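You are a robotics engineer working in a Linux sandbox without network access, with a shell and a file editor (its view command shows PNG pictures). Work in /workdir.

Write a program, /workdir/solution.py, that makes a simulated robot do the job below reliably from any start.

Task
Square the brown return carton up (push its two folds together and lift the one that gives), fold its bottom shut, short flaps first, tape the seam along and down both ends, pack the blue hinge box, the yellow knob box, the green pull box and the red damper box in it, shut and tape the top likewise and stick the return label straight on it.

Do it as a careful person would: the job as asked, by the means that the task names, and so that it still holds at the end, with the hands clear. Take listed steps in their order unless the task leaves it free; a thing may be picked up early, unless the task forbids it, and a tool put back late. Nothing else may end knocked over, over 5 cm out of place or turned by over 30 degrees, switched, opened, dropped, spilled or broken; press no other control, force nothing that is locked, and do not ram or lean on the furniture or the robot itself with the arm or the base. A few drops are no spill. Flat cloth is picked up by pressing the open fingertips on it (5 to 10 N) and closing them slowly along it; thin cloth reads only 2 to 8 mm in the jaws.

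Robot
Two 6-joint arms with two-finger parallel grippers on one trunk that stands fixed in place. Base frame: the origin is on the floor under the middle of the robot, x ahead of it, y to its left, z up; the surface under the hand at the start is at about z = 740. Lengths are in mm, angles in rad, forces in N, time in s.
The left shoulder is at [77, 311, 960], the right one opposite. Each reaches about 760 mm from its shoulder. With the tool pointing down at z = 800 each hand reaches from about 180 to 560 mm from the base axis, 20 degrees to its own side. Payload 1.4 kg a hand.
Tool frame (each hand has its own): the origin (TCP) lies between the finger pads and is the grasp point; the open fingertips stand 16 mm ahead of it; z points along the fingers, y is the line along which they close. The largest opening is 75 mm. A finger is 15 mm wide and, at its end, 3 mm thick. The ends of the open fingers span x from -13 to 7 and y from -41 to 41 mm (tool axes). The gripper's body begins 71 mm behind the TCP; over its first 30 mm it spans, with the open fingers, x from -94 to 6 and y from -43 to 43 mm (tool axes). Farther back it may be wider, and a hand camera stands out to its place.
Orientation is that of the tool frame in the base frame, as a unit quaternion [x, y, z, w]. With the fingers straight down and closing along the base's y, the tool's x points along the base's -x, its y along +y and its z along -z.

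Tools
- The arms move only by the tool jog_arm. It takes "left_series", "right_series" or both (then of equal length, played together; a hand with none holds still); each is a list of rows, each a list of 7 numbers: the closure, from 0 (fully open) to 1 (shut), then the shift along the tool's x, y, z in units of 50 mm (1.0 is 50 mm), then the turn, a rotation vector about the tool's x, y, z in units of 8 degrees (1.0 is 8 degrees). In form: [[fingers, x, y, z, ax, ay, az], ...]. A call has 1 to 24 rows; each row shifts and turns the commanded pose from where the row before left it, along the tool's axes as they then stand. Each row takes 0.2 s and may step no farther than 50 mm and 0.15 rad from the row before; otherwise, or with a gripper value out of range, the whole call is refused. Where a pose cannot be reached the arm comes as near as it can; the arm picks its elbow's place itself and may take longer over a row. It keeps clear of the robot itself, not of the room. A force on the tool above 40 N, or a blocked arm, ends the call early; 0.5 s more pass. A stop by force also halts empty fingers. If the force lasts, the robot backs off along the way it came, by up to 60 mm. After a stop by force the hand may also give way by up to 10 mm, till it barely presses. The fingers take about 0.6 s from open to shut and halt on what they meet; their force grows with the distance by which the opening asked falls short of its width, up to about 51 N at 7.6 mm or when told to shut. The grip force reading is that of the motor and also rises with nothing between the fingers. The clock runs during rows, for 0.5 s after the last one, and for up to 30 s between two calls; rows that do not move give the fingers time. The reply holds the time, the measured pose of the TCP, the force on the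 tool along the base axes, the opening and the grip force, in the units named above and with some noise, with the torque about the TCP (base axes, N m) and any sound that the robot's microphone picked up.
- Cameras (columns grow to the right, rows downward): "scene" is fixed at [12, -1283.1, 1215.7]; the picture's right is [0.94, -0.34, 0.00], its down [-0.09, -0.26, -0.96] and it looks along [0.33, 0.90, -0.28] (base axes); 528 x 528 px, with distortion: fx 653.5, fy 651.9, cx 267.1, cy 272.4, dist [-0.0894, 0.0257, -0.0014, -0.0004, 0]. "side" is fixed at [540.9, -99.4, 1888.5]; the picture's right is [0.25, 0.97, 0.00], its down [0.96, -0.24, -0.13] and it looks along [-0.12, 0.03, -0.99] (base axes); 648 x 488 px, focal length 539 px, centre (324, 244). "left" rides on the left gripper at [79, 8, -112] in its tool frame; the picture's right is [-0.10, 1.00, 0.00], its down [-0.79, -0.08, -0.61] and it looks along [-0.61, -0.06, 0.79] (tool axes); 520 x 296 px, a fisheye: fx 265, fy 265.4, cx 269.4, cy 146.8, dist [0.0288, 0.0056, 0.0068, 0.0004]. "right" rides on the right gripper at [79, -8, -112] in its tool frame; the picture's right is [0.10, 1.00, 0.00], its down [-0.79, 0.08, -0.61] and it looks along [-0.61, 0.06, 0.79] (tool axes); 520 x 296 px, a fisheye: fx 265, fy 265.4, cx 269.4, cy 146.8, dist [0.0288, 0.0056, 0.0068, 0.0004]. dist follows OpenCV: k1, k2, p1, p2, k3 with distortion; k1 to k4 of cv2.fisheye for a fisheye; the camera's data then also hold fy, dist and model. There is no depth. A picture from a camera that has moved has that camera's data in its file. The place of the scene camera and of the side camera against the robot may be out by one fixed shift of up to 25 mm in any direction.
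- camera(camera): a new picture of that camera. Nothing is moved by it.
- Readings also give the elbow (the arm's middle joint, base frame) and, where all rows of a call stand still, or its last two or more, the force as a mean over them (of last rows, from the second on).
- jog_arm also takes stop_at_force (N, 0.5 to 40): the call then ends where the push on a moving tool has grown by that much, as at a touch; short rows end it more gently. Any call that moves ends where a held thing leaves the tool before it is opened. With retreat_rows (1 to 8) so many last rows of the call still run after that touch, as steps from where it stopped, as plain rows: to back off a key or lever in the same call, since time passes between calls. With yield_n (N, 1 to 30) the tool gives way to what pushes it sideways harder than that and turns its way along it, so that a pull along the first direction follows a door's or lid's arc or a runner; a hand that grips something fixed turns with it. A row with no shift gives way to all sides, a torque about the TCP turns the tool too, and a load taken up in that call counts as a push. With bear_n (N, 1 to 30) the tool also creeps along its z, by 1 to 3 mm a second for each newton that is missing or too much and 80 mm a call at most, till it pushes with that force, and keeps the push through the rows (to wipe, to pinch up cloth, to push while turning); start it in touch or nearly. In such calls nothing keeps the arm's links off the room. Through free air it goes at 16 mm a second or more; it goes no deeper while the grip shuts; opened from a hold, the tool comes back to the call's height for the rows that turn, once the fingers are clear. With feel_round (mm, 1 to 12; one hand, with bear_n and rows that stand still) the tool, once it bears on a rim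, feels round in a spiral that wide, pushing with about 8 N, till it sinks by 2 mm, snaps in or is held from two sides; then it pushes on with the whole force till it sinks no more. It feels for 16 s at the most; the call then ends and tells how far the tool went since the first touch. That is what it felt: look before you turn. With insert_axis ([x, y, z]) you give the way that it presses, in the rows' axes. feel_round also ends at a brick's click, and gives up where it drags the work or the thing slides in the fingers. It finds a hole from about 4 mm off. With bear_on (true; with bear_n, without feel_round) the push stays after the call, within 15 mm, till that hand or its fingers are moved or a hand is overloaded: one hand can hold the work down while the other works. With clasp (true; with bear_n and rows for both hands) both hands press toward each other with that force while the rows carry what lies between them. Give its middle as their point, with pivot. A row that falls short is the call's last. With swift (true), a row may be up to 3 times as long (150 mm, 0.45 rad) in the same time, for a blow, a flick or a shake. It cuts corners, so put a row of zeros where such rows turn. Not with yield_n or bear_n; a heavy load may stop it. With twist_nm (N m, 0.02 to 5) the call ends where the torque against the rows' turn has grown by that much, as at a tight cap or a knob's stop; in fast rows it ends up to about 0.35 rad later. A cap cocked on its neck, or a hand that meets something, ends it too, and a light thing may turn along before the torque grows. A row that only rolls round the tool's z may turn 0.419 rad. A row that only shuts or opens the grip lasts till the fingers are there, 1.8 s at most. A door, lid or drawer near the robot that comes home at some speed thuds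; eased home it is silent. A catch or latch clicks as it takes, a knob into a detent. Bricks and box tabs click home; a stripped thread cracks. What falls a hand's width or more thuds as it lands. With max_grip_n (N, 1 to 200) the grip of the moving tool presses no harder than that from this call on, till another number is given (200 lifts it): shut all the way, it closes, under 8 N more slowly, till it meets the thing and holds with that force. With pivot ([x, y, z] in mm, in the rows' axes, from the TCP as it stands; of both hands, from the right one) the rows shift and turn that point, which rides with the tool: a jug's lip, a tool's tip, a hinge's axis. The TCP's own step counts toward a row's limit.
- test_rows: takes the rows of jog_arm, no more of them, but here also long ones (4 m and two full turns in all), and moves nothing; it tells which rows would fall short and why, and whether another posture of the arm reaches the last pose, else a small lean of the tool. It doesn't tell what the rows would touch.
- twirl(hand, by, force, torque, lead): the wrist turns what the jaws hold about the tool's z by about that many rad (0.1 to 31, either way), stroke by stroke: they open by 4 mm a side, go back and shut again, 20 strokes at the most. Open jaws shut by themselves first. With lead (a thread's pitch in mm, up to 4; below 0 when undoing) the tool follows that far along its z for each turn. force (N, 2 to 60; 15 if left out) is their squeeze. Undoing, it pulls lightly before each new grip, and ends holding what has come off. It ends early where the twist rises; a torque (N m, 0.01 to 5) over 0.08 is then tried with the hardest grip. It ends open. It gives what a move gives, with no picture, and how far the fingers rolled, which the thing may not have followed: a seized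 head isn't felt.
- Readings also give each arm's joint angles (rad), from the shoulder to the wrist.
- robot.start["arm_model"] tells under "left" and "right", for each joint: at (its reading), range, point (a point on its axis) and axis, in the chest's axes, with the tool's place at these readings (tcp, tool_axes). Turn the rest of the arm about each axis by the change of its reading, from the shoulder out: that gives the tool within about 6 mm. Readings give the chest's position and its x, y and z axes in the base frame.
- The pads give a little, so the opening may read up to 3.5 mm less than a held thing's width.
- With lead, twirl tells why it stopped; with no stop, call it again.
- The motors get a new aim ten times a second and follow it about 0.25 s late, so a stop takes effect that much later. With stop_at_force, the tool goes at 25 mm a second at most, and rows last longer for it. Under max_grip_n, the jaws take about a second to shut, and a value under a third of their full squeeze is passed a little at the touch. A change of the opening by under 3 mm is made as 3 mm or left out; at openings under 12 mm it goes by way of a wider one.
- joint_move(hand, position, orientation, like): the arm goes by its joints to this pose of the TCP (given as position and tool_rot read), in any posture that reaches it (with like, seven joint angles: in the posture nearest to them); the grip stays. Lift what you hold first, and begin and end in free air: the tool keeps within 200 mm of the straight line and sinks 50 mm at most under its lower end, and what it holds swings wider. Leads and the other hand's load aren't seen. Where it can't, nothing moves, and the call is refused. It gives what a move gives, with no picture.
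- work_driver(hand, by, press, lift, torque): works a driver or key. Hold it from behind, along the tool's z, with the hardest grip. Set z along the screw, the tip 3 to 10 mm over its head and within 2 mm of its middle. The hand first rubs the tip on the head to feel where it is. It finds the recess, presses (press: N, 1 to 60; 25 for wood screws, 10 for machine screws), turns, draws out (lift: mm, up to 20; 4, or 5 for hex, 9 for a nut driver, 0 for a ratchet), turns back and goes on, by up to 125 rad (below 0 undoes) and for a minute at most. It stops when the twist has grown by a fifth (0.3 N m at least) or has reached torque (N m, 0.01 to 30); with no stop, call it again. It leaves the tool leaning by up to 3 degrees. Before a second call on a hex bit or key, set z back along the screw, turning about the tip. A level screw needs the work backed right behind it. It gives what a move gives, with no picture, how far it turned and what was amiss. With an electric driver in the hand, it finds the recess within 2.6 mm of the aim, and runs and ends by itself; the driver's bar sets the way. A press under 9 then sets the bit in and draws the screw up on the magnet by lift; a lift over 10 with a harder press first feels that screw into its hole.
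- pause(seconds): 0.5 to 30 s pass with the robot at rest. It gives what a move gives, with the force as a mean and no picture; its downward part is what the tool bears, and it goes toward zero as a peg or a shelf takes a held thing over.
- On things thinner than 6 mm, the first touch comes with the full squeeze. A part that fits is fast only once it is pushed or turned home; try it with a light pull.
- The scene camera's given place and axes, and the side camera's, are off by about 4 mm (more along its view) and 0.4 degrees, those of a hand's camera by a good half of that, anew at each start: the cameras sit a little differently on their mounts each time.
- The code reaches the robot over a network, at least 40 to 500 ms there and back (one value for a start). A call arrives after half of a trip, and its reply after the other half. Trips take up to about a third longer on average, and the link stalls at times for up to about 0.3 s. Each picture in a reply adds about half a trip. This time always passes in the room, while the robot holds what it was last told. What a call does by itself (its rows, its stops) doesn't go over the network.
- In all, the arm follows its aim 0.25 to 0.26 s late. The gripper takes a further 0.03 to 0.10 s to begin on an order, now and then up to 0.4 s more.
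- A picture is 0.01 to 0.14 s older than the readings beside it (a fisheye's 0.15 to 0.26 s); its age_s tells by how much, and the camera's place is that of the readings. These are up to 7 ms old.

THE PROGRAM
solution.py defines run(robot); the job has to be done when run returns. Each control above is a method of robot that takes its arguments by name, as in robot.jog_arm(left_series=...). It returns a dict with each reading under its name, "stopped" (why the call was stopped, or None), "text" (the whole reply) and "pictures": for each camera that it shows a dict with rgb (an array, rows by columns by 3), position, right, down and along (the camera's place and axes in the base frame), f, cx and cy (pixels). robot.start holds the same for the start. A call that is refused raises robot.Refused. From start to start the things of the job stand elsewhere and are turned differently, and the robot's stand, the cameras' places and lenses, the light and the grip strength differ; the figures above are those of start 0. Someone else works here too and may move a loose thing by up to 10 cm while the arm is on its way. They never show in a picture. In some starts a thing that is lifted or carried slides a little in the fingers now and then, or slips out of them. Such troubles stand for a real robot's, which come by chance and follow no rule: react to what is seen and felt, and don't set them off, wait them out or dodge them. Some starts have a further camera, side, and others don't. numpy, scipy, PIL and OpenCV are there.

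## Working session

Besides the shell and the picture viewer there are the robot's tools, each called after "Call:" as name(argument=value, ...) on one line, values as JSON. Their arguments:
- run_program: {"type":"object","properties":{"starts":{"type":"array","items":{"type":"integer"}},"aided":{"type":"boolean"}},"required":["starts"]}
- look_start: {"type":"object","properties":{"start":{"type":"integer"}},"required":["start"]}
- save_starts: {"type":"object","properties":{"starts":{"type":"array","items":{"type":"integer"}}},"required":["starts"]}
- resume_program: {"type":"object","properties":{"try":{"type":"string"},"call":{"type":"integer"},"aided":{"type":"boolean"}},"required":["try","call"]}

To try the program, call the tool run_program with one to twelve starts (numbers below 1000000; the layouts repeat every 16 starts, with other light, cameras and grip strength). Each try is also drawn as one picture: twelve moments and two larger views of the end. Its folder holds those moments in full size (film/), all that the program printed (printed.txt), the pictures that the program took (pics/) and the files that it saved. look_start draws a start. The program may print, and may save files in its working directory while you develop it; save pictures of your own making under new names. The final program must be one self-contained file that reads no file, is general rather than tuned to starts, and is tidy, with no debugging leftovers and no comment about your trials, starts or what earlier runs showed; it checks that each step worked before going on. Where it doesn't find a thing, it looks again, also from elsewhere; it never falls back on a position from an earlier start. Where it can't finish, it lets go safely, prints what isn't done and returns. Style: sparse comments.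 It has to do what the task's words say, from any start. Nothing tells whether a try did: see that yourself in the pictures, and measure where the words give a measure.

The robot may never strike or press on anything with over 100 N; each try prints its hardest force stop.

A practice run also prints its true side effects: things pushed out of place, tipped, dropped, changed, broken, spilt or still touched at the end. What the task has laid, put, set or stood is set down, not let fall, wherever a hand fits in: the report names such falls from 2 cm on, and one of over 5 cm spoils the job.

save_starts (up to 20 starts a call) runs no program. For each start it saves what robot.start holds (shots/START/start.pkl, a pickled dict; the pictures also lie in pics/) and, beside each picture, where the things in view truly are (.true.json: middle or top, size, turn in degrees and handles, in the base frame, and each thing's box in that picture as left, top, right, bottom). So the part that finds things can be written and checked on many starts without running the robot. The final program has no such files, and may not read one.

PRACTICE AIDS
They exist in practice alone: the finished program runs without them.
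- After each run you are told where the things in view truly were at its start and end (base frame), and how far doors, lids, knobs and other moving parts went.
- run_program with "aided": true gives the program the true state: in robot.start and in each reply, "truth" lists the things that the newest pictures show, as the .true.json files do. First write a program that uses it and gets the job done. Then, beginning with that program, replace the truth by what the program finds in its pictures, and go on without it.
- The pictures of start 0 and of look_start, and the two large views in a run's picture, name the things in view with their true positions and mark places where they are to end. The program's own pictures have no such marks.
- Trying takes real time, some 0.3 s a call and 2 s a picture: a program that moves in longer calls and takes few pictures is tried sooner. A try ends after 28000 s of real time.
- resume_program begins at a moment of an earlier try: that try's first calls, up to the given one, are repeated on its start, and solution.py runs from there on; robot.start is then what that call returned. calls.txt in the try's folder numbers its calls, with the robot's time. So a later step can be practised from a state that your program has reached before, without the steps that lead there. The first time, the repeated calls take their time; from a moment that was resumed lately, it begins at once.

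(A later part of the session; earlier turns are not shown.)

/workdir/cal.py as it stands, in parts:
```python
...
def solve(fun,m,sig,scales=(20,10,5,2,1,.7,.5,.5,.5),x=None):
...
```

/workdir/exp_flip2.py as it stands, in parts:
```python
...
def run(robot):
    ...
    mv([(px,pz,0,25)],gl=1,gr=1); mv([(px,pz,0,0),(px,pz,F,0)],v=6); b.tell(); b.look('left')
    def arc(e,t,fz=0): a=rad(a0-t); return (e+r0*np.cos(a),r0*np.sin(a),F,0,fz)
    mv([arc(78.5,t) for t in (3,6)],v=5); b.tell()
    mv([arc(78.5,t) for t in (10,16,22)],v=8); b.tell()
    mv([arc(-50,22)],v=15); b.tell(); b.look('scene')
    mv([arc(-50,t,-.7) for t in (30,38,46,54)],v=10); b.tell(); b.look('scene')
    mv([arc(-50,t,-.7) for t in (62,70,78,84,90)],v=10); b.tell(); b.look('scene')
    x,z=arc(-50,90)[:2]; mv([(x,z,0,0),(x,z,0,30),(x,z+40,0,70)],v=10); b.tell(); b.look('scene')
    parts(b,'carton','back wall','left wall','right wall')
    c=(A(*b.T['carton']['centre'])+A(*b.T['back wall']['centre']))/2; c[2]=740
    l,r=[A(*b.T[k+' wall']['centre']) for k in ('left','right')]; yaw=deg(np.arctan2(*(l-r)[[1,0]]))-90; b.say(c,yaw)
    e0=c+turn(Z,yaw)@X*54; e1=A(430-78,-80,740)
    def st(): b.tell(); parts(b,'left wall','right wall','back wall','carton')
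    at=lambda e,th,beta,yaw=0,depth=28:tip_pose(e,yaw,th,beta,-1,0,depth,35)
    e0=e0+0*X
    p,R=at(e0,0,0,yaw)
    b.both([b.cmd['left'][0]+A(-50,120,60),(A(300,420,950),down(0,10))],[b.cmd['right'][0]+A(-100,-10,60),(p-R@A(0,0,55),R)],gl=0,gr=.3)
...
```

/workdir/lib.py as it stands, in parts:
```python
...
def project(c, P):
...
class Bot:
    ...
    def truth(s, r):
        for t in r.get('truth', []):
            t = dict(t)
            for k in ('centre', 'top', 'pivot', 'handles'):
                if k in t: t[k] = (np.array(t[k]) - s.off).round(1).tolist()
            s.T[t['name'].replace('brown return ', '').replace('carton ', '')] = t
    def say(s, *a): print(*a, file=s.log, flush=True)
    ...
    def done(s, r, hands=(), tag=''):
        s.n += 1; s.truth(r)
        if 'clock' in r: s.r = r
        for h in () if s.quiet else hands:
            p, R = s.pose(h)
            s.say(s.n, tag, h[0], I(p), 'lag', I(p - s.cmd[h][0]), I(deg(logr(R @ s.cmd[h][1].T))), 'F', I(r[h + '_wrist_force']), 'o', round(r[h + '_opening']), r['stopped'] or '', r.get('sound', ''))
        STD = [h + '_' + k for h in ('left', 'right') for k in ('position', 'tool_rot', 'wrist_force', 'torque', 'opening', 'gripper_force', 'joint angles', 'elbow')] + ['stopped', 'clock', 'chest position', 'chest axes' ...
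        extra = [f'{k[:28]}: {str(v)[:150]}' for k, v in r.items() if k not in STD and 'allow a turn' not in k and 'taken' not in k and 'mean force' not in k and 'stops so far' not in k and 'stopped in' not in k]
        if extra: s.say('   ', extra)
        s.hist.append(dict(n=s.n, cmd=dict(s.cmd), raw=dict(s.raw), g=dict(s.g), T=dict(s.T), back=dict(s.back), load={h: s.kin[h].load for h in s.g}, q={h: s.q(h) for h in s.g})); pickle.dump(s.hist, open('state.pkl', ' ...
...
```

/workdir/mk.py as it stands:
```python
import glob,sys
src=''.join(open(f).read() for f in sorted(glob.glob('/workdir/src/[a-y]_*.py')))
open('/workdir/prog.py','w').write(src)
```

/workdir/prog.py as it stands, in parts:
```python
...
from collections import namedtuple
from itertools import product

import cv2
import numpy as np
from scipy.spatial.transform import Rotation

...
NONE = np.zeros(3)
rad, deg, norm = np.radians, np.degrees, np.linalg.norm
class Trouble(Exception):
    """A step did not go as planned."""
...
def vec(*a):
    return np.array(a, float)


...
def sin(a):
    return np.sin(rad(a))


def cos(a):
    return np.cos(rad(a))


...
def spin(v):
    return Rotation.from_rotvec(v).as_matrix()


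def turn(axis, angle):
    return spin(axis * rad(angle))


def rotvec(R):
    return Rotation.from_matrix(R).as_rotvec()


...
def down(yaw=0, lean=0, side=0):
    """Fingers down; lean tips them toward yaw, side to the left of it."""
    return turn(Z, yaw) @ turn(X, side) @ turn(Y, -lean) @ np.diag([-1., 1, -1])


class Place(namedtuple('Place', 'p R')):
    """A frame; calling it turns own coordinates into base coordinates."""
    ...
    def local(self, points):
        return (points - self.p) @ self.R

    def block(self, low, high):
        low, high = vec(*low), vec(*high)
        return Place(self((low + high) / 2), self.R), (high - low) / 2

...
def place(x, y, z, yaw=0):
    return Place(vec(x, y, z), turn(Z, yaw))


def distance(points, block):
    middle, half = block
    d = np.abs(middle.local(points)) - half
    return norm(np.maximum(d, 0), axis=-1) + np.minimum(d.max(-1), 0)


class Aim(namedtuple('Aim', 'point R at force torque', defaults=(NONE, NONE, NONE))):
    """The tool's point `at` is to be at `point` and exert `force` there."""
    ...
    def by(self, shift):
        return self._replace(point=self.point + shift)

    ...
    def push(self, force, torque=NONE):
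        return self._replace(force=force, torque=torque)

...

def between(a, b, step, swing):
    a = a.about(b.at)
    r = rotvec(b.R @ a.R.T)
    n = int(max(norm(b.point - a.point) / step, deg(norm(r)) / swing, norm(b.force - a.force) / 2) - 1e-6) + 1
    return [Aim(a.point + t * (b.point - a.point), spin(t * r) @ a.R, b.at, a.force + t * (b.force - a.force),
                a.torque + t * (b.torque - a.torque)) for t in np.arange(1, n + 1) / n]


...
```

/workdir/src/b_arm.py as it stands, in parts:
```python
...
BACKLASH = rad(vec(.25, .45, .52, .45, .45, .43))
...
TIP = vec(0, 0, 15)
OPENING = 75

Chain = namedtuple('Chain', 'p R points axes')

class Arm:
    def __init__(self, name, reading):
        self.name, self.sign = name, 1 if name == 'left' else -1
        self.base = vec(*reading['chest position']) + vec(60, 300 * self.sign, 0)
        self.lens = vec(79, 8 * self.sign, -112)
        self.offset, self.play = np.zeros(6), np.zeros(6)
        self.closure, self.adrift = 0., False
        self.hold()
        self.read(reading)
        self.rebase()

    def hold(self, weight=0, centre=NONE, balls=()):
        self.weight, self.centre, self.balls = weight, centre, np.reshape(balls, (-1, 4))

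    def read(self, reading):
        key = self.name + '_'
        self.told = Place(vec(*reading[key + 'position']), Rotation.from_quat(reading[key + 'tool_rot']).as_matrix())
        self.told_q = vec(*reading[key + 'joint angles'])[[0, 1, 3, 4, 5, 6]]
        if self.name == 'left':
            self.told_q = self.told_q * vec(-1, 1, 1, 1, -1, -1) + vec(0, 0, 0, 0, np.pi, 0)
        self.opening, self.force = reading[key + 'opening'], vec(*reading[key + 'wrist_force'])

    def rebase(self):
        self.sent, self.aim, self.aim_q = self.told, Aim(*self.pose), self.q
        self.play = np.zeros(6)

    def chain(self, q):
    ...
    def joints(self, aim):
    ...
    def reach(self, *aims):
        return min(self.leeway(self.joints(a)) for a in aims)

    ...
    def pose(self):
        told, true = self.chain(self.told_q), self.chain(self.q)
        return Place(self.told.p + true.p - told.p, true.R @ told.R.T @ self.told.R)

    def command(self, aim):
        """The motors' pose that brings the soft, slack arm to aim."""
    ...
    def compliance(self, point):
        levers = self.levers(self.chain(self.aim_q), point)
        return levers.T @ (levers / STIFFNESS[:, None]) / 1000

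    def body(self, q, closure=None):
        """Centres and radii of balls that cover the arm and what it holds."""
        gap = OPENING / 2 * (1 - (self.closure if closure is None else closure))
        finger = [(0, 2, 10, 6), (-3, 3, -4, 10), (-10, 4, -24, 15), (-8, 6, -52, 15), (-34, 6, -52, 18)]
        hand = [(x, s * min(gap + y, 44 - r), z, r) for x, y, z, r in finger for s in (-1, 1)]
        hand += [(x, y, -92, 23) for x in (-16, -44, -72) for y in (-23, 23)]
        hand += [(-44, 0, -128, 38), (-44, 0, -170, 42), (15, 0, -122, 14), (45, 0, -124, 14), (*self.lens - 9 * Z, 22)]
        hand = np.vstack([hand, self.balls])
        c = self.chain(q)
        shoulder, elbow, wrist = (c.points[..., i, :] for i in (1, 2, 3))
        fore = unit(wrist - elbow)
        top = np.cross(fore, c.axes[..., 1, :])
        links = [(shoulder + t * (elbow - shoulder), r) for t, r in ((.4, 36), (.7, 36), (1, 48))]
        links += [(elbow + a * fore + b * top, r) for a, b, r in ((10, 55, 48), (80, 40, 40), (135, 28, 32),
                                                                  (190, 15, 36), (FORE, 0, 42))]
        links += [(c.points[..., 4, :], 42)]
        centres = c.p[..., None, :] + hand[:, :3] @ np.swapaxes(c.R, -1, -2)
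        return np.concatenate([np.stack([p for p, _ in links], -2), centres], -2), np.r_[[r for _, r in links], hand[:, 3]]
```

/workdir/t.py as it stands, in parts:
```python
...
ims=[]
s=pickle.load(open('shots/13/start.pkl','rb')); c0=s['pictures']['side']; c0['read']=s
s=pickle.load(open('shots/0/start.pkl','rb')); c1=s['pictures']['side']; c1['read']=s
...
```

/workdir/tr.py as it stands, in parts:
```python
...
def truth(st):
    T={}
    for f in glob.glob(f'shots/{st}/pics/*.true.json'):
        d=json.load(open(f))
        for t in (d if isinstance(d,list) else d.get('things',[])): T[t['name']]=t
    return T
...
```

```bash
cd /workdir; python3 - <<'E'
s=open('src/b_arm.py').read()
s=s.replace("hand += [(x, y, -92, 23) for x in (-16, -44, -72) for y in (-23, 23)]","hand += [(x, y, -92, 22) for x in (-15, -44, -73) for y in (-30, 0, 30)]")
s=s.replace("links += [(c.points[..., 4, :], 42)]","links += [(c.points[..., 4, :] - a * c.axes[..., 4, :], r) for a, r in ((0, 42), (60, 38))]")
open('src/b_arm.py','w').write(s)
s=open('src/a_geom.py').read()
s=s.replace("from itertools import product\n","from heapq import heappop, heappush\nfrom itertools import product\n")
open('src/a_geom.py','w').write(s)
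E
cat > src/c_rig.py <<'E'
class Rig:
    """Moves the arms in true coordinates, round what is known of the room."""

    def __init__(self, robot):
        self.robot = robot
        self.arms = self.left, self.right = Arm('left', robot.start), Arm('right', robot.start)
        self.random = np.random.default_rng(0)
        self.table = robot.start.get('surface', 740)
        chest = place(*robot.start['chest position'])
        self.room = {'robot': [chest.block((-150, -440, -190), (160, 440, -102)),
                               chest.block((-85, -40, -100), (-5, 40, 700))],
                     'table': [chest.block((160, -900, -400), (1200, 900, self.table - chest.p[2]))]}

    def other(self, arm):
        return self.right if arm is self.left else self.left

    def call(self, control, **args):
        try:
            reply = getattr(self.robot, control)(**args)
        except self.robot.Refused as refusal:
            raise Trouble(f'{control} was refused: {refusal}')
        if 'left_position' in reply:
            for arm in self.arms:
                arm.read(reply)
        return reply

    def wait(self, seconds):
        self.call('pause', seconds=seconds)

    def play(self, paths, **options):
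        """Runs one list of aims for each arm in step with each other."""
        rows, last = [], {arm: arm.sent for arm in paths}
        for i in range(max(map(len, paths.values()))):
            goal = {arm: arm.command(path[min(i, len(path) - 1)]) for arm, path in paths.items()}
            moves = {arm: (goal[arm].p - a.p, rotvec(goal[arm].R @ a.R.T)) for arm, a in last.items()}
            n = int(max(max(norm(d) / 49, norm(r) / .148) for d, r in moves.values())) + 1
            rows += [{arm: Place(last[arm].p + t * d, spin(t * r) @ last[arm].R) for arm, (d, r) in moves.items()}
                     for t in np.arange(1, n + 1) / n]
            last = goal
        for first in range(0, len(rows), 24):
            series = {arm.name + '_series': [] for arm in paths}
            for row in rows[first:first + 24]:
                for arm, to in row.items():
                    step = np.r_[arm.closure, arm.sent.local(to.p) / 50, deg(rotvec(arm.sent.R.T @ to.R)) / 8]
                    series[arm.name + '_series'].append(step.tolist())
                    arm.sent = to
            reply = self.call('jog_arm', **series, **options)
            for arm in paths:
                if reply['stopped'] or any(k.startswith(arm.name) and 'out of reach' in k for k in reply):
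                    arm.sent, arm.adrift = arm.told, True
            if reply['stopped']:
                for arm in paths:
                    arm.rebase()
                raise Trouble(reply['stopped'])

    def move(self, paths, step=40, swing=7.5, **options):
        """Straight lines through the aims; several arms reach their aims together."""
        rows = {arm: [] for arm in paths}
        for i in range(max(map(len, paths.values()))):
            legs = {arm: between((rows[arm] or [arm.aim])[-1], path[min(i, len(path) - 1)], step, swing)
                    for arm, path in paths.items()}
            n = max(map(len, legs.values()))
            for arm, leg in legs.items():
                rows[arm] += between((rows[arm] or [arm.aim])[-1], leg[-1], step, swing, n)
        self.play(rows, **options)

    def go(self, arm, *aims, **options):
        self.move({arm: aims}, **options)

    def grip(self, arm, closure, force=200):
        arm.closure = closure
        self.play({arm: [arm.aim]}, max_grip_n=force)

    def miss(self, arm):
        return arm.aim.point - arm.pose(arm.aim.at)

    def settle(self, *arms):
        """Takes up the joints' slack in free air."""
        for _ in range(2):
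            off = [arm for arm in arms if norm(self.miss(arm)) > 1.2]
            for arm in off:
                e = arm.aim_q - arm.q
                more = np.where(e * arm.play > 0, arm.play + e / BACKLASH, np.sign(e) * .8)
                arm.play = np.clip(np.where(np.abs(e) < rad(.08), arm.play, more), -4, 4)
            if off:
                self.play({arm: [arm.aim] for arm in off})

    def steer(self, aims, pull, free=False, gain=.6, most=12):
        """One step, with a pull that grows against the miss; if free, only across the aim's force."""
        self.play({arm: [aim.push(aim.force + pull.get(arm, 0), aim.torque)] for arm, aim in aims.items()})
        for arm, aim in aims.items():
            axes = np.linalg.svd([aim.force])[2][1:] if free and aim.force.any() else np.eye(3)
            give = axes @ arm.compliance(aim.point) @ axes.T + .3 * np.eye(len(axes))
            force = pull.get(arm, 0) + gain * axes.T @ np.linalg.solve(give, axes @ self.miss(arm))
            pull[arm] = force * min(1, most / (norm(force) + 1e-9))

    def gaps(self, arm, q, closure=None, skip=(), alone=False):
        """Room left between each ball of the arm and each obstacle."""
        centres, radii = arm.body(q, closure)
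        gaps = [distance(centres, block) for name, blocks in self.room.items() if name not in skip for block in blocks]
        shoulder = norm(centres - arm.base, axis=-1) - 65
        shoulder[..., :2] = 1000
        gaps.append(shoulder)
        if not alone:
            other, size = self.other(arm).body(self.other(arm).q)
            gaps.append((cdist(centres.reshape(-1, 3), other) - size).min(1).reshape(centres.shape[:-1]) - 10)
        return np.stack(gaps, -1) - radii[:, None]

    def ease(self, arm, aims, closure=None, skip=(), alone=False):
        """Above 0 where all aims are in reach and clear; larger is more comfortable."""
        q = np.array([arm.joints(aim) for aim in aims])
        leeway = arm.leeway(q).min()
        if leeway < 0:
            return leeway - 100
        return min(2 * leeway, self.gaps(arm, q, closure, skip, alone).min())

    def route(self, arm, goal, skip):
        ends = np.array([arm.q, goal])
        for margin, count in ((22, 0), (22, 120), (8, 300)):
            need = np.minimum(margin, self.gaps(arm, ends, skip=skip).min(0)) - 3

            def clear(q):
                return (self.gaps(arm, q, skip=skip) > need).all((-1, -2))

            nodes = [arm.joints(Aim(*arm.chain(q)[:2]).back(back).by(up * Z))
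                     for q in ends for back, up in product((0, 50, 110), (0, 60, 140))]
            spread = self.random.choice([.1, .25, .5], (count, 1)) * vec(1, .7, .7, 1.2, 1.2, 1)
            mixed = ends[0] + np.clip(self.random.uniform(-.4, 1.4, (count, 1)), 0, 1) * (goal - ends[0])
            nodes = np.vstack([nodes, mixed + spread * self.random.normal(size=(count, 6))])
            nodes = np.vstack([ends, nodes[(arm.leeway(nodes) > 2) & clear(nodes)]])
            cost = cdist(*[nodes * vec(2, 2, 1.5, 1, 1, .7)] * 2) + .15
            queue, reached = [(0, 0, [0])], set()
            for _ in range(4000):
                if not queue:
                    break
                _, length, path = heappop(queue)
                a, b = path[-2:] if len(path) > 1 else (0, 0)
                if b in reached or not clear(np.linspace(nodes[a], nodes[b], int(cost[a, b] / .07) + 2)).all():
                    continue
                if b == 1:
                    return nodes[path]
                reached.add(b)
                for c in set(range(len(nodes))) - reached:
                    heappush(queue, (length + cost[b, c] + cost[c, 1], length + cost[b, c], path + [c]))
        raise Trouble(f'the {arm.name} arm finds no free way')

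    def travel(self, arm, aim, closure=None, skip=(), pace=1.):
        """Through free air to aim, by whatever way is clear."""
        if arm.reach(aim) < -2:
            raise Trouble(f'a place is out of the {arm.name} arm\'s reach')
        if arm.adrift:
            self.call('joint_move', hand=arm.name, position=arm.told.p.tolist(),
                      orientation=Rotation.from_matrix(arm.told.R).as_quat().tolist())
            arm.rebase()
            arm.adrift = False
        arm.closure = arm.closure if closure is None else closure
        path, rows = self.route(arm, arm.joints(aim), skip), []
        for a, b in zip(path, path[1:]):
            c = arm.chain(np.linspace(a, b, 21))
            rate = max(norm(np.diff(c.p, axis=0), axis=1).max() / 46,
                       norm(np.diff(c.R, axis=0), axis=(1, 2)).max() / .195, np.abs(b - a).max() / 5)
            c = arm.chain(np.linspace(a, b, int(20 * rate / pace) + 2))
            rows += [Aim(p, R) for p, R in zip(c.p, c.R)][0 if rows else 1:]
        self.play({arm: rows[:-1] + [aim]})


E
python3 - <<'E'
s=open('/workdir/src/a_geom.py').read()
s=s.replace("def between(a, b, step, swing):","def between(a, b, step, swing, n=0):").replace("    n = int(max(norm(b.point","    n = n or int(max(norm(b.point").replace("from scipy.spatial.transform","from scipy.spatial.distance import cdist\nfrom scipy.spatial.transform")
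open('/workdir/src/a_geom.py','w').write(s)
s=open('/workdir/src/c_rig.py').read()
s=s.replace("        self.table = robot.start.get('surface', 740)\n","").replace("self.table - chest","TABLE - chest")
open('/workdir/src/c_rig.py','w').write(s)
s=open('/workdir/src/b_arm.py').read()
s=s.replace("OPENING = 75\n","OPENING = 75\nTABLE = 740\n")
open('/workdir/src/b_arm.py','w').write(s)
E
cat > dev.py <<'E'
"""Development harness: logging, checkpoints, truth."""
import sys,pickle,os,glob,time,traceback
sys.path.insert(0,'/workdir')
import prog
from prog import *
np.set_printoptions(precision=1,suppress=True,linewidth=200)
I=lambda v: np.round(v).astype(int)
CAL={12:[-1.1,.14,.6,.95,-1.82,.4, .1,-.1,1.1,1.2,1.3,-4.8]}
STD=[h+'_'+k for h in ('left','right') for k in ('position','tool_rot','wrist_force','torque','opening','gripper_force','joint angles','elbow')]+['stopped','clock','chest position','chest axes','text','pictures','truth','sound']
class Dev:
    n=0; off=NONE; quiet=False; clock=0; keep=True
    def say(s,*a):
        with open('log.txt','a') as f: print(*a,file=f)
    def note(s,*a): s.say(f'[{s.n} {s.clock:.0f}s]',*a)
    def call(s,control,**args):
        r=super().call(control,**args); s.n+=1; s.clock=r.get('clock',s.clock); s.take(r)
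        if control=='camera' and s.keep:
            c=dict(r['pictures'][args['camera']]); c.update(cam=args['camera'],n=s.n,truth=r.get('truth'))
            pickle.dump(c,open(f'shot_{s.n:04d}_{c["cam"]}.pkl','wb'))
        extra=[f'{k[:24]}: {str(v)[:110]}' for k,v in r.items() if k not in STD and not any(w in k for w in ('allow a turn','taken','mean force','stops so far','stopped in')) and control!='camera']
        if extra or r.get('stopped'): s.note(r.get('stopped') or '',*extra)
        return r
    def take(s,r):
        if not hasattr(s,'T'): s.T={}
        for t in r.get('truth') or []:
            t=dict(t)
            for k in ('centre','top','pivot','handles'):
                if k in t: t[k]=np.array(t[k])-s.off
            s.T[t['name'].replace('brown return ','').replace('carton ','')]=t
    def st(s,tag,*arms):
        for a in arms: s.note(tag,a.name[0],I(a.pose(a.aim.at)),'miss',I(s.miss(a)),I(deg(rotvec(a.aim.R@a.pose.R.T))),'F',I(a.force),'o',round(a.opening))
    def tell(s,*names,cam='side',tag=''):
        if cam: s.call('camera',camera=cam)
        c=s.T['carton']; o=f"{tag} carton {I(c['centre'])} yaw {c['yaw']:.0f} tilt {c['tilt']} |"
        for n,t in sorted(s.T.items()):
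            if 'now' in t and n!='back wall' and abs(t['now'])>.9: o+=' '+''.join(w[0] for w in n.split()[:2])+' %.0f'%t['now']
        for n in names:
            if n in s.T: o+=f" | {n} {I(s.T[n]['centre'])} {s.T[n].get('yaw')} {s.T[n].get('tilt')}"
        s.note(o)
    def save(s,name):
        s.wait(.5); d={k:v for k,v in s.__dict__.items() if k!='robot'}
        pickle.dump(d,open(f'ck_{name}.pkl','wb')); s.note('CHECKPOINT',name)
    def load(s,run,name):
        s.__dict__.update(pickle.load(open(glob.glob(f'/workdir/runs/{run}*/ck_{name}.pkl')[0],'rb')))
    def known(s,start=12):
        for a,o in zip(s.arms,rad(CAL[start]).reshape(2,6)): a.offset=o; a.rebase()
        s.off=vec(11,0,0); s.take(s.robot.start)
def guard(job,f):
    try: f(job)
    except Exception: job.note(traceback.format_exc()[-900:])
E
cat > solution.py <<'E'
import sys; sys.path.insert(0,'/workdir')
from dev import *
class B(Dev,Rig): pass
def main(b):
    b.known(); L,R=b.arms; b.tell()
    def flat():
        t=b.T['carton']; return place(*t['centre'][:2],740,t['yaw'])
    b.travel(L,Aim(vec(280,420,950),down(20))); b.st('park',L)
    for f,lean in ((5,0),(10,0),(6,12)):
        c=flat(); g=place(*c(150,-30,0),c.yaw+90)
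        def pad(g,z,f=0): return Aim(g(0,0,z),g.R@down(0,lean),vec(0,0,16),-f*Z)
        b.travel(R,pad(g,50),0); b.go(R,pad(g,11),pad(g,9,f),step=8); b.st('pressed',R); b.tell()
        g2=Place(g(30,0,0),g.R); pull={}
        for a in between(R.aim,pad(g2,9,f),8,4): b.steer({R:a},pull,free=True)
        b.st('slid',R); b.note(pull.values()); b.tell()
        g3=Place(g2(-30,0,0),turn(Z,8 if f!=10 else -16)@g.R)
        for a in between(pad(g2,9,f),pad(g3,9,f),8,4): b.steer({R:a},pull,free=True)
        b.st('turned',R); b.tell()
        b.go(R,pad(g3,9),pad(g3,50),step=15); b.tell()
def run(robot): guard(B(robot),main)
E
python3 mk.py; python3 -c "import dev"
```

```text
(no output)
```

Call:
run_program(starts=[12], aided=true)

```text
start 12: the program ran to its end; ended at 52 s after 47 calls; force stops 0; side effects: none; picture: runs/061_start12/film.png
truly, at the start (base frame, mm): brown return carton middle [430.0, 133.0, 742.0], turned -94.0 degrees; blue hinge box middle [457.0, 318.0, 759.0], turned 5.0 degrees; brown return carton inside top [386.0, 137.0, 818.0], turned -94.0 degrees; yellow knob box middle [555.0, 435.0, 759.0], turned 135.0 degrees; green pull box middle [685.0, 58.0, 755.0], turned -119.0 degrees; red damper box middle [673.0, 280.0, 754.0], turned -76.0 degrees; return label middle [547.0, -405.0, 815.0], turned -90.0 degrees; brown return carton back bottom flap middle [330.0, -9.0, 751.0], turned to 0.0 degrees (shut 90.0, open 0.0); brown return carton back wall middle [418.0, -16.0, 751.0], turned to 178.0 degrees (shut 90.0, open 0.0); brown return carton left bottom flap middle [348.0, 175.0, 748.0], turned to 0.0 degrees (shut 90.0, open 0.0); brown return carton left wall middle [433.0, 168.0, 748.0], turned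 to 2.0 degrees (shut 90.0, open 0.0); brown return carton front bottom flap middle [341.0, 140.0, 742.0], turned to 0.0 degrees (shut 90.0, open 0.0); brown return carton back top flap middle [507.0, -23.0, 751.0], turned to 0.0 degrees (shut 90.0, open 0.0); brown return carton left top flap middle [517.0, 162.0, 748.0], turned to 0.0 degrees (shut 90.0, open 0.0); brown return carton front top flap middle [519.0, 126.0, 742.0], turned to 0.0 degrees (shut 90.0, open 0.0); red tape gun middle [545.0, -205.0, 769.0], turned 24.0 degrees
truly, at the end (base frame, mm): blue hinge box middle [457.0, 318.0, 759.0], turned 5.0 degrees; brown return carton inside top [412.0, 141.0, 818.0], turned -92.0 degrees; yellow knob box middle [555.0, 435.0, 759.0], turned 135.0 degrees; green pull box middle [685.0, 58.0, 755.0], turned -119.0 degrees; red damper box middle [673.0, 280.0, 754.0], turned -76.0 degrees; return label middle [547.0, -405.0, 815.0], turned -90.0 degrees; brown return carton back wall middle [452.0, -10.0, 751.0], turned to 178.0 degrees (shut 90.0, open 0.0); brown return carton back bottom flap middle [363.0, -7.0, 751.0], turned to 0.0 degrees (shut 90.0, open 0.0); brown return carton back top flap middle [541.0, -13.0, 751.0], turned to -0.3 degrees (shut 90.0, open 0.0); brown return carton front bottom flap middle [368.0, 143.0, 742.0], turned to 0.0 degrees (shut 90.0, open 0.0); brown return carton left wall middle [457.0, 175.0, 748.0], turned to 2.0 degrees (shut 90.0, open 0.0); brown return carton left bottom flap middle [373.0, 178.0, 748.0], turned to 0.0 degrees (shut 90.0, open 0.0); brown return carton front top flap middle [545.0, 137.0, 742.0], turned to 0.0 degrees (shut 90.0, open 0.0); brown return carton left top flap middle [542.0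, 173.0, 748.0], turned to 0.0 degrees (shut 90.0, open 0.0); red tape gun middle [546.0, -207.0, 769.0], turned 23.0 degrees; label feeder middle [573.0, -404.0, 777.0], turned -90.0 degrees
truly, parts that move: brown return carton back bottom flap turns from 90 (shut) to 0 (open) degrees: 0 at the start, 0 to 0 on the way, 0 at the end; brown return carton back wall turns from 90 (shut) to 0 (open) degrees: 178 at the start, 178 to 178 on the way, 178 at the end; brown return carton left bottom flap turns from 90 (shut) to 0 (open) degrees: 0 at the start, 0 to 0 on the way, 0 at the end; brown return carton left wall turns from 90 (shut) to 0 (open) degrees: 2 at the start, 2 to 2 on the way, 2 at the end; brown return carton front bottom flap turns from 90 (shut) to 0 (open) degrees: 0 at the start, 0 to 0 on the way, 0 at the end; brown return carton back top flap turns from 90 (shut) to 0 (open) degrees: 0 at the start, -0.3 to 0 on the way, -0.3 at the end; brown return carton left top flap turns from 90 (shut) to 0 (open) degrees: 0 at the start, 0 to 0 on the way, 0 at the end; brown return carton front top flap turns from 90 (shut) to 0 (open) degrees: 0 at the start, 0 to 0 on the way, 0 at the end
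```

```bash
cd /workdir; ./ll
```

```text
[1 0s] carton [419 133 742] yaw -94 tilt 0 | lw 2
[2 2s] park l [279 420 948] miss [1 0 2] [0 0 0] F [1 0 1] o 75
[4 6s] pressed r [377 -15 747] miss [2 1 2] [0 0 1] F [-2 -2 4] o 75
[5 6s] carton [419 133 742] yaw -94 tilt 0 | lw 2
[9 11s] slid r [408 -16 747] miss [0 0 2] [-1 0 0] F [-1 0 3] o 75
[9 11s] dict_values([array([1.7, -0.2, 0. ])])
[10 11s] carton [441 134 743] yaw -94 tilt 1 | lw 2
[14 16s] turned r [389 -12 748] miss [-10 -3 1] [-1 1 1] F [4 1 3] o 75
[15 16s] carton [414 138 744] yaw -89 tilt 1 | lw 2
[17 18s] carton [418 136 742] yaw -92 tilt 0 | lw 2
[19 23s] pressed r [381 -14 746] miss [2 1 3] [0 0 0] F [-1 -1 10] o 75
[20 23s] carton [418 136 742] yaw -92 tilt 0 | lw 2
[24 27s] slid r [413 -14 745] miss [0 0 4] [-1 -1 -1] F [-6 -2 7] o 75
[24 27s] dict_values([array([2.7, -0.3, 0. ])])
[25 27s] carton [446 137 743] yaw -92 tilt 1 | lw 2
[29 32s] turned r [400 -11 746] miss [-18 -2 3] [-1 3 0] F [3 1 10] o 75
[30 32s] carton [450 135 746] yaw -94 tilt 2 | lw 2
[32 35s] carton [448 135 742] yaw -95 tilt 0 | lw 2
[34 40s] pressed r [403 -13 748] miss [2 2 1] [0 0 0] F [0 0 5] o 75
[35 40s] carton [448 135 742] yaw -95 tilt 0 | lw 2
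[39 44s] slid r [433 -14 747] miss [2 0 2] [-1 -1 0] F [-6 -2 6] o 75
[39 44s] dict_values([array([2.4, 0.1, 0. ])])
[40 44s] carton [470 137 743] yaw -94 tilt 1 | lw 2
[44 49s] turned r [415 -9 748] miss [-10 -3 1] [-1 2 1] F [1 -1 5] o 75
[45 49s] carton [445 141 744] yaw -91 tilt 1 | lw 2
[47 52s] carton [445 140 742] yaw -92 tilt 0 | lw 2
```

```bash
cd /workdir; for r in 041 043 054 055; do echo "### $r"; tail -n +4 runs/${r}_start12/solution.py; done; ./ll 043 | cut -c1-130 | head -40
```

```text
### 041
    b=Bot(robot,('040_start12',68),cal=12); b.tell()
    m,yaw=box(b); b.say(m,yaw)
    S=lambda h,T,**k:[short(m,yaw,h,t,**k) for t in T]
    p=b.cmd['right'][0]
    b.both(S('left',[0],o=40),[(A(440,-200,1030),short(m,yaw,'right',0)[1])]+S('right',[0],o=40),gl=1,gr=1)
    def sweep(T,**k): b.both(S('left',T,**k),S('right',T,**k),v=12); b.tell()
    sweep([0],o=8); sweep([0,10,20]); sweep([30,45]); sweep([60,75,90]); b.look('scene')
    sweep([70,50,30],o=8); b.wait(5); b.tell()
    sweep([50,70,90,105,120]); sweep([135],f=2); b.look('scene')
    sweep([110,90,70,50],o=8); b.wait(5); b.tell()
    sweep([70,90,105,120,135],f=2); b.wait(20); b.tell()
    sweep([110,90,70,50],o=8); b.wait(10); b.tell(); b.look('scene')
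### 043
    b=Bot(robot,('041_start12',97),cal=12); b.tell()
    m,yaw=box(b); b.say(m,yaw)
    S=lambda h,T,**k:[short(m,yaw,h,t,**k) for t in T]
    def sweep(T,**k): b.both(S('left',T,**k),S('right',T,**k),v=12); b.tell()
    sweep([70,90,105,120,135],f=3); sweep([140],f=6); 
    sweep([110,90,70,60],o=8)
    for t in (30,60):
        sweep([70,90,105,120,135],f=3); sweep([140],f=6); 
        for i in range(t//30): b.wait(30)
        sweep([110,90,70,60],o=8)
    b.wait(30); b.tell()
### 054
def run(robot):
    b=Bot(robot,('048_start12',202),cal=12); b.tell('red tape gun')
    m,yaw=box(b); C=turn(Z,yaw); g=Gun(-56,12,1)
    b.jump('left',A(450,330,1000),down(-30,20)); b.jump('left',A(150,620,1150),down(60,60))
    def st(*c):
        b.tell('red tape gun')
        for k in c: b.look(k)
    bias=np.zeros(3); E=113.5
    def go(*rows,**k): b.say('--',rows); glide(b,g,m,yaw,lerp(*rows,**k),bias,every=2)
    go((-10,12,65,0,12),(0,12,60,0,6),step=3)
    go((0,12,60,0,6),(15,12,60,0,3),step=3)
    go((15,12,60,0,3),(30,12,60,0,1.5),step=3); st('scene')
    go((30,12,60,0,1.5),(33,12,60,0,10),(45,12,60,0,10),step=3); st('scene')
    go((45,12,60,0,10),(100,12,28,0,10),step=3); st('scene')
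    go((100,12,28,0,10),(100,12,28,0,0),(100,50,40,0,0),step=6); st('scene')
    b.say(robot.jog_arm(right_series=[[1,0,0,0,0,0,0]])['text'])
### 055
def run(robot):
    b=Bot(robot,('053_start12',275),cal=12); b.tell('red tape gun')
    m,yaw=box(b); C=turn(Z,yaw); b.say(m,yaw,b.cmd['left'][0],b.cmd['right'][0])
    o=A(m[0],m[1],740)
    def tip(h,x,z,f=0,gap=0,fz=0):
        s=1 if h=='left' else -1; R=down(yaw-s*90,55); P=o+C@A(x,s*(113.5+gap),z)
        return (P-R@A(6,0,15),R,C@A(0,-s*f,fz))
    b.jump('left',A(400,330,1000),down(-30,20))
    for h in ('left','right'): b.jump(h,*tip(h,-58,200,gap=70)[:2])
    mv=lambda pts,**k:b.both(*[[tip(h,*p) for p in pts] for h in ('left','right')],**k)
    mv([(-58,160,0,25)],gl=1,gr=1); mv([(-58,160,0,0),(-58,160,10,0)],v=6); b.tell(); b.look('scene')
    def arc(e,t,fz=0): a=rad(130.5-t); return (e+210.5*np.cos(a),210.5*np.sin(a),10,0,fz)
    mv([arc(78.5,t) for t in (8,16,22)],v=8); b.tell()
    mv([arc(-50,22)],v=15); b.tell(); b.look('scene')
    mv([arc(-50,t,-.7) for t in (30,38,46,54)],v=10); b.tell(); b.look('scene')
    mv([arc(-50,t,-.7) for t in (62,70,78,84,90)],v=10); b.tell(); b.look('scene')
    x,z=arc(-50,90)[:2]; mv([(x,z,0,0),(x,z,0,30),(x,z+40,0,70)],v=10); b.tell(); b.look('scene')
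    parts(b,'carton','back wall','left wall','right wall')
 carton [327 -15 866] yaw -89 tilt 90 | lb 78 lw 89 rb 78 rw 89
[403.5 -15. 916.5] 1.0
99 l [401 62 884] lag [-1 2 -2] [0 0 0] F [0 -2 3] o 0 
99 r [406 -94 887] lag [1 -3 0] [-1 0 0] F [0 2 2] o 0 
 carton [327 -15 866] yaw -89 tilt 90 | lb 136 lw 89 rb 132 rw 89
101 l [401 69 878] lag [-1 5 -5] [1 1 0] F [0 -3 7] o 0 
101 r [402 -105 876] lag [-3 -11 -7] [-2 1 -1] F [0 4 3] o 0 
 carton [327 -15 866] yaw -89 tilt 90 | lb 145 lw 89 rb 147 rw 89
103 l [401 60 959] lag [-1 1 -5] [1 0 0] F [1 -1 -1] o 0 
103 r [406 -91 960] lag [1 -2 -4] [-1 1 0] F [-1 0 -1] o 0 
 carton [324 -15 866] yaw -89 tilt 90 | lb 84 lw 89 rb 84 rw 89
105 l [401 63 884] lag [-1 3 -3] [1 0 0] F [1 -2 2] o 0 
105 r [405 -95 885] lag [0 -5 -1] [-1 0 0] F [-1 1 3] o 0 
 carton [324 -15 866] yaw -89 tilt 90 | lb 139 lw 89 rb 134 rw 89
107 l [399 70 878] lag [-3 6 -5] [1 1 0] F [1 -5 6] o 0 
107 r [402 -105 876] lag [-3 -11 -7] [-2 1 -1] F [-1 4 2] o 0 
 carton [324 -15 866] yaw -89 tilt 90 | lb 146 lw 89 rb 147 rw 89
110 l [402 60 960] lag [-1 1 -5] [0 0 0] F [0 -1 0] o 0 
110 r [405 -91 961] lag [0 -2 -4] [-1 1 0] F [-1 0 0] o 0 
 carton [322 -15 866] yaw -89 tilt 90 | lb 88 lw 89 rb 89 rw 89
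112 l [400 63 883] lag [-2 3 -3] [1 0 0] F [0 -2 2] o 0 
112 r [404 -96 884] lag [-1 -5 -2] [-1 0 0] F [0 1 2] o 0 
 carton [322 -15 866] yaw -89 tilt 90 | lb 138 lw 89 rb 136 rw 89
114 l [398 70 878] lag [-4 7 -5] [2 1 0] F [1 -4 5] o 0 
114 r [402 -104 876] lag [-3 -11 -7] [-2 1 -1] F [0 3 3] o 0 
 carton [322 -14 866] yaw -89 tilt 90 | lb 146 lw 89 rb 147 rw 89
118 l [402 59 959] lag [0 0 -5] [0 1 0] F [-1 -1 -1] o 0 
118 r [405 -91 960] lag [0 -2 -4] [0 0 0] F [-2 -1 -2] o 0 
 carton [318 -14 866] yaw -89 tilt 90 | lb 88 lw 89 rb 89 rw 89
 carton [318 -14 866] yaw -89 tilt 90 | lb 88 lw 89 rb 89 rw 89
```

```bash
cd /workdir; ./ll 047 | grep -v "lag" | cut -c1-150 | head -30;  ./ll 048 | cut -c1-150 | head -50
```

```text
 carton [318 -14 866] yaw -89 tilt 90 | lb 88 lw 89 rb 89 rw 89
[395. -13.5 916.5] 1.0
 carton [319 -14 866] yaw -89 tilt 90 | bt 1 lb 88 lw 89 rb 89 rw 89
 carton [326 -19 866] yaw -88 tilt 90 | bb 2 bt -3 fb 89 ft 4 lb 90 lw 90 rb 90 rw 90
 carton [324 -20 866] yaw -88 tilt 90 | bb 2 bt -2 fb 90 ft 5 lb 90 lw 90 rb 90 rw 90
 carton [325 -20 866] yaw -88 tilt 90 | bb 20 bt -2 fb 90 ft 5 lb 90 lw 90 rb 90 rw 90
 carton [325 -20 866] yaw -88 tilt 90 | bb 50 bt -1 fb 90 ft 4 lb 90 lw 90 rb 90 rw 90
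 carton [325 -20 866] yaw -88 tilt 90 | bb 70 fb 90 ft 4 lb 90 lw 90 rb 90 rw 90
 carton [324 -20 866] yaw -88 tilt 90 | bb 34 bt -1 fb 90 ft 5 lb 90 lw 90 rb 90 rw 90
 carton [323 -20 866] yaw -88 tilt 90 | bb 82 bt -3 fb 90 ft 6 lb 90 lw 90 rb 90 rw 90
 carton [328 -19 866] yaw -88 tilt 90 | bb 49 fb 53 ft 2 lb 88 lw 90 rb 89 rw 90
 carton [328 -19 866] yaw -88 tilt 90 | bb 49 fb 53 ft 2 lb 88 lw 90 rb 89 rw 90 | red tape gun [535.0, -206.0, 769.0] 23.0 0
 carton [328 -19 866] yaw -88 tilt 90 | bb 49 fb 53 ft 2 lb 88 lw 90 rb 89 rw 90 | red tape gun [405.0, -355.0, 769.0] -80.0 0
 carton [328 -19 866] yaw -88 tilt 90 | bb 49 fb 53 ft 2 lb 88 lw 90 rb 89 rw 90 | red tape gun [405.0, -355.0, 769.0] -80.0 0
 carton [328 -19 866] yaw -88 tilt 90 | bb 49 fb 53 ft 2 lb 88 lw 90 rb 89 rw 90 | red tape gun [407.0, -354.0, 878.0] -80.0 0
 carton [328 -19 866] yaw -88 tilt 90 | bb 49 fb 53 ft 2 lb 88 lw 90 rb 89 rw 90 | red tape gun [407.0, -358.0, 877.0] -80.0 0
181 l [402 2 996] lag [-1 -1 0] [0 0 0] F [-3 2 -1] o 56 
182 l [397 8 942] lag [-6 5 -13] [2 2 0] F [-1 0 6] o 56 
 carton [328 -19 866] yaw -88 tilt 90 | bb 75 fb 71 ft 1 lb 89 lw 90 rb 89 rw 90
184 l [399 9 925] lag [-5 6 -9] [2 2 1] F [0 1 15] o 37 
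185 l [398 10 924] lag [-5 7 -10] [3 2 1] F [0 1 18] o 37 
 carton [328 -19 866] yaw -88 tilt 90 | bb 90 fb 90 ft 1 lb 90 lw 90 rb 90 rw 90
187 r [419 -183 1071] lag [1 -2 7] [2 -1 0] F [-2 -2 -4] o 22 
 carton [329 -19 866] yaw -88 tilt 90 | bb 90 fb 90 ft 1 lb 90 lw 90 rb 90 rw 90 | red tape gun [417.0, -197.0, 1015.0] -49.0 93
 roller [5 -147 -44] ['red tape gun']
190 r [419 -160 1068] lag [2 -4 4] [1 -1 0] F [0 -7 -5] o 22 
 carton [329 -19 866] yaw -88 tilt 90 | bb 90 fb 90 ft 1 lb 90 lw 90 rb 90 rw 90 | red tape gun [417.0, -179.0, 1011.0] -67.0 92
 roller [6 -126 -47] ['red tape gun']
192 r [413 -141 1141] lag [-4 16 22] [8 -4 4] F [-1 2 -4] o 22 
 ['heard: rip, rip']
 carton [329 -19 866] yaw -88 tilt 90 | bb 90 fb 90 ft 1 lb 90 lw 90 rb 90 rw 90 | red tape gun [413.0, -142.0, 1084.0] 40.0 96
 roller [8 -84 29] ['red tape gun']
194 r [416 -66 1124] lag [3 -7 -4] [-2 1 -1] F [0 -2 6] o 22 
 ['heard: rip, rip, rip']
 carton [329 -19 866] yaw -88 tilt 90 | bb 90 fb 90 lb 90 lw 90 rb 90 rw 90 | red tape gun [411.0, -100.0, 1081.0] -87.0 91
 roller [-1 -93 13] ['red tape gun']
197 l [393 253 929] lag [-3 1 -2] [0 1 0] F [-2 -2 -2] o 37 
 UNREACHABLE left [457. 120.8 968.7] 22.8 [18. 77. 94. 154. 66. -170.]
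198 l [552 67 1005] lag [79 -21 26] [-6 -26 1] F [-3 1 -1] o 75 
 carton [329 -19 866] yaw -88 tilt 90 | bb 90 bt 2 fb 90 lb 90 lw 90 rb 90 rw 90 | red tape gun [411.0, -99.0, 1081.0] -87.0 91
 roller [-1 -92 13] ['red tape gun']
202 r [414 31 1122] lag [4 -7 -3] [-1 0 -1] F [-1 -3 6] o 22 
 ['heard: rip, rip']
 carton [329 -19 866] yaw -88 tilt 90 | bb 90 bt 2 fb 90 lb 90 lw 90 rb 90 rw 90 | red tape gun [408.0, -6.0, 1080.0] -87.0 91
 roller [1 -10 13] ['red tape gun']
```

```bash
cd /workdir; cat > src/e_things.py <<'E'
# ---------------------------------------------------------------- the things

CARD, FLAP, WALL = 3.5, 76, 101
HALF_W, HALF_L = 78.5, 113.5
FAR, LEFT, NEAR, RIGHT = 0, 90, 180, 270
ROLLER, ROLLER_RADIUS, GUN_WEIGHT = vec(141, -50, 0), 12, 5.2
GUN_BALLS = vec(*[(x, -17, 0, 22) for x in (-135, -105, -75, -45)], (15, 8.5, 0, 56), (75, -10, -5, 28),
                (112, -26, 0, 27), (141, -50, 0, 16))


def flap(rim, side, angle):
    """The frame on a flap's hinge: x is its outward normal, z runs to its edge."""
    R = rim.R @ turn(Z, side)
    return Place(rim.p + R @ (vec(HALF_L - CARD, 0, -CARD) if side % 180 else vec(HALF_W - CARD, 0, 0)),
                 R @ turn(Y, -angle))


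class GunGrip:
    """A grip on the handle of the lying gun, with the camera toward its nose or its tail."""

    def __init__(self, along, lean, to_nose):
        self.tool = Place(vec(along, -17, -7), down(180 * to_nose, lean))
        self.roller = self.tool.local(ROLLER)
        self.load = GUN_WEIGHT, self.tool.local(vec(-6, -10, 0)), np.c_[self.tool.local(GUN_BALLS[:, :3]), GUN_BALLS[:, 3]]

    def on(self, gun):
        return Aim(gun(self.tool.p), gun.R @ self.tool.R)

    def rolling(self, top, y, z, steep, facing=0, force=0):
        """The roller at y, z over the seam; it presses down, or to the right as facing grows."""
        R = top.R @ turn(Z, -90) @ turn(Y, steep) @ turn(X, 90) @ self.tool.R
        return Aim(top(0, y, z), R, self.roller, top.R @ vec(0, -sin(facing), -cos(facing)) * force)


E
python3 mk.py; cat > t.py <<'E'
from dev import *
class Fake:
    start=pickle.load(open('shots/12/start.pkl','rb'))
b=Rig(Fake); L,R=b.arms
g=GunGrip(-56,12,True); R.hold(*g.load); R.closure=.7
def put(a,aim): a.told_q=a.joints(aim)
E_=HALF_L+12
for h in (920.5,848):
  print('H',h)
  for yaw in (0,12):
   for xc in (400,430,460):
    row=[]
    for yc in (-120,-80,-40,0,40):
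        top=place(xc,yc,h,yaw)
        e=lambda *a:b.ease(R,[g.rolling(top,*a)],alone=True)
        e1=min(e(-E_,-55,85),e(-E_,0,85)); e2=min(max(e(y,12,al) for al in (30,45,60,75)) for y in (-100,-50,0,50,100)); e3=min(e(E_,0,25),e(E_,-55,25),e(E_,-60,48))
        row.append('%4d %4d %4d'%(e1,e2,e3))
    print(yaw,xc,' | '.join(row))
E
python3 t.py
```

```text
H 920.5
0 400   20   54   39 |   24   48   43 |   31   43   41 |   33   40 -108 |   27   37 -108
0 430   30   61   46 |   34   55   49 |   39   50   30 |   34   46 -108 |   30   43 -108
0 460   41   67   53 |   41   62   55 |   38   56 -108 |   35   52 -108 |   33   48 -108
12 400   30   53   33 |   32   63   41 |   37   65   50 |   42   60   54 |   38   57 -108
12 430   41   62   38 |   43   69   46 |   42   69   56 |   41   68   59 |   39   63 -108
12 460   41   72   42 |   42   73   51 |   41   74   61 |   41   74   48 |   41   70 -108
H 848
0 400 -109   26   15 | -110   27   22 | -111   27   23 | -111   25 -108 | -110   34 -108
0 430 -107   29   22 | -108   30   31 | -108   30   30 | -107   31 -108 | -106   40 -108
0 460 -105   32   30 | -105   33   31 | -105   33 -104 | -104   37 -108 | -103   46 -108
12 400 -108   30    0 | -107   31    0 | -106   31   -1 | -106   32   -1 | -104   33 -108
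12 430 -105   33    6 | -105   34    6 | -104   35    7 | -103   35    8 | -101   36 -108
12 460 -103   36   16 | -102   37   24 | -101   38   25 | -100   38   26 |    2   40 -108
```

```bash
cd /workdir; cat > t.py <<'E'
from dev import *
class Fake:
    start=pickle.load(open('shots/12/start.pkl','rb'))
b=Rig(Fake); L,R=b.arms
E_=HALF_L+12
for lam in (12,0,-12):
  g=GunGrip(-56,lam,True); R.hold(*g.load); R.closure=.7
  print('lam',lam,[I(deg(R.joints(g.rolling(place(430,-60,848,0),-E_,-55,a)))) for a in (85,75)])
  for h in (920.5,848):
   for yaw in (0,10):
    for xc in (400,440):
      row=[]
      for yc in (-120,-80,-40,0):
        top=place(xc,yc,h,yaw)
        e=lambda *a:b.ease(R,[g.rolling(top,*a)],alone=True)
        e1=min(e(-E_,-50,80),e(-E_,0,80)); e2=min(max(e(y,12,al) for al in (30,45,60,75)) for y in (-100,-50,0,50,100)); e3=min(e(E_,0,25),e(E_,-55,25),e(E_,-60,48))
        row.append('%4d %4d %4d'%(e1,e2,e3))
      print(h,yaw,xc,' | '.join(row))
c=pickle.load(open('shots/13/start.pkl','rb'))['pictures']['side']
import lib,tr
t=tr.truth(13)['red tape gun']; G=place(*t['centre'],t['yaw'])
ims=[]
for z in (25,-25):
    v,u=np.mgrid[0:200*3,0:360*3]; P=G(np.c_[u.ravel()/3-180,100-v.ravel()/3,np.full(u.size,z)])
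    m=lib.project(c,P).astype('f4').reshape(*u.shape,2); im=cv2.remap(c['rgb'][:,:,::-1].copy(),m[...,0],m[...,1],cv2.INTER_CUBIC)
    for x,y,_,r in GUN_BALLS: cv2.circle(im,(int((x+180)*3),int((100-y)*3)),int(r*3),(0,255,0),1)
    ims.append(im)
cv2.imwrite('v/a.png',ims[0])
E
python3 t.py
```

```text
lam 12 [array([ 26,  10, 163, -96, 114, -11]), array([ 34,  13, 159, -95, 120, -22])]
920.5 0 400   24   54   39 |   29   48   43 |   36   43   41 |   35   40 -108
920.5 0 440   37   64   48 |   42   57   51 |   41   52   21 |   37   48 -108
920.5 10 400   29   53   34 |   33   63   42 |   39   61   52 |   44   57   51
920.5 10 440   44   65   41 |   47   70   49 |   45   70   59 |   43   66   41
848 0 400 -105   26   15 | -107   27   22 | -108   27   23 | -108   25 -108
848 0 440 -104   30   25 | -104   31   31 | -104   31   22 | -104   33 -108
848 10 400 -104   29    0 | -104   31    0 | -104   32    0 | -104   31    0
848 10 440 -103   33   14 | -102   34   17 | -101   35   18 | -100   36   19
lam 0 [array([ 26,  -6, 158, -61, 116,  -5]), array([ 35,  -1, 153, -62, 125, -15])]
920.5 0 400   44   44   23 |   49   38   20 |   56   33 -108 |   65   29 -108
920.5 0 440   55   54   30 |   60   48   26 |   67   42 -108 |   76   38 -108
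920.5 10 400   49   63   33 |   52   57   31 |   57   51   29 |   65   47 -108
920.5 10 440   61   75   42 |   64   68   39 |   70   62   37 |   77   57 -108
848 0 400   19   44   23 |   25   38   20 |   34   33 -108 |   42   29 -108
848 0 440   33   54   30 |   39   48   27 |   42   42 -108 |   42   38 -108
848 10 400   24   51   25 |   28   57   25 |   35   51   25 |   42   47 -108
848 10 440   40   63   31 |   42   68   32 |   42   62   31 |   42   57 -108
lam -12 [array([ 25, -13, 148, -32, 116,   1]), array([ 35,  -7, 144, -32, 127,  -7])]
920.5 0 400   69   44    4 |   74   39 -108 |   81   34 -108 |   73   31 -108
920.5 0 440   79   53 -108 |   84   47 -108 |   92   42 -108 |   83   38 -108
920.5 10 400   72   61   13 |   75   55   11 |   81   50 -108 |   89   46 -108
920.5 10 440   84   72   21 |   87   65   18 |   93   60 -108 |  101   55 -108
848 0 400   40   44    4 |   41   39 -108 |   41   34 -108 |   41   31 -108
848 0 440   41   53   10 |   41   47 -108 |   41   42 -108 |   41   38 -108
848 10 400   41   61   13 |   41   55   11 |   41   50 -108 |   41   46 -108
848 10 440   41   72   21 |   41   65   18 |   41   60 -108 |   41   55 -108
```

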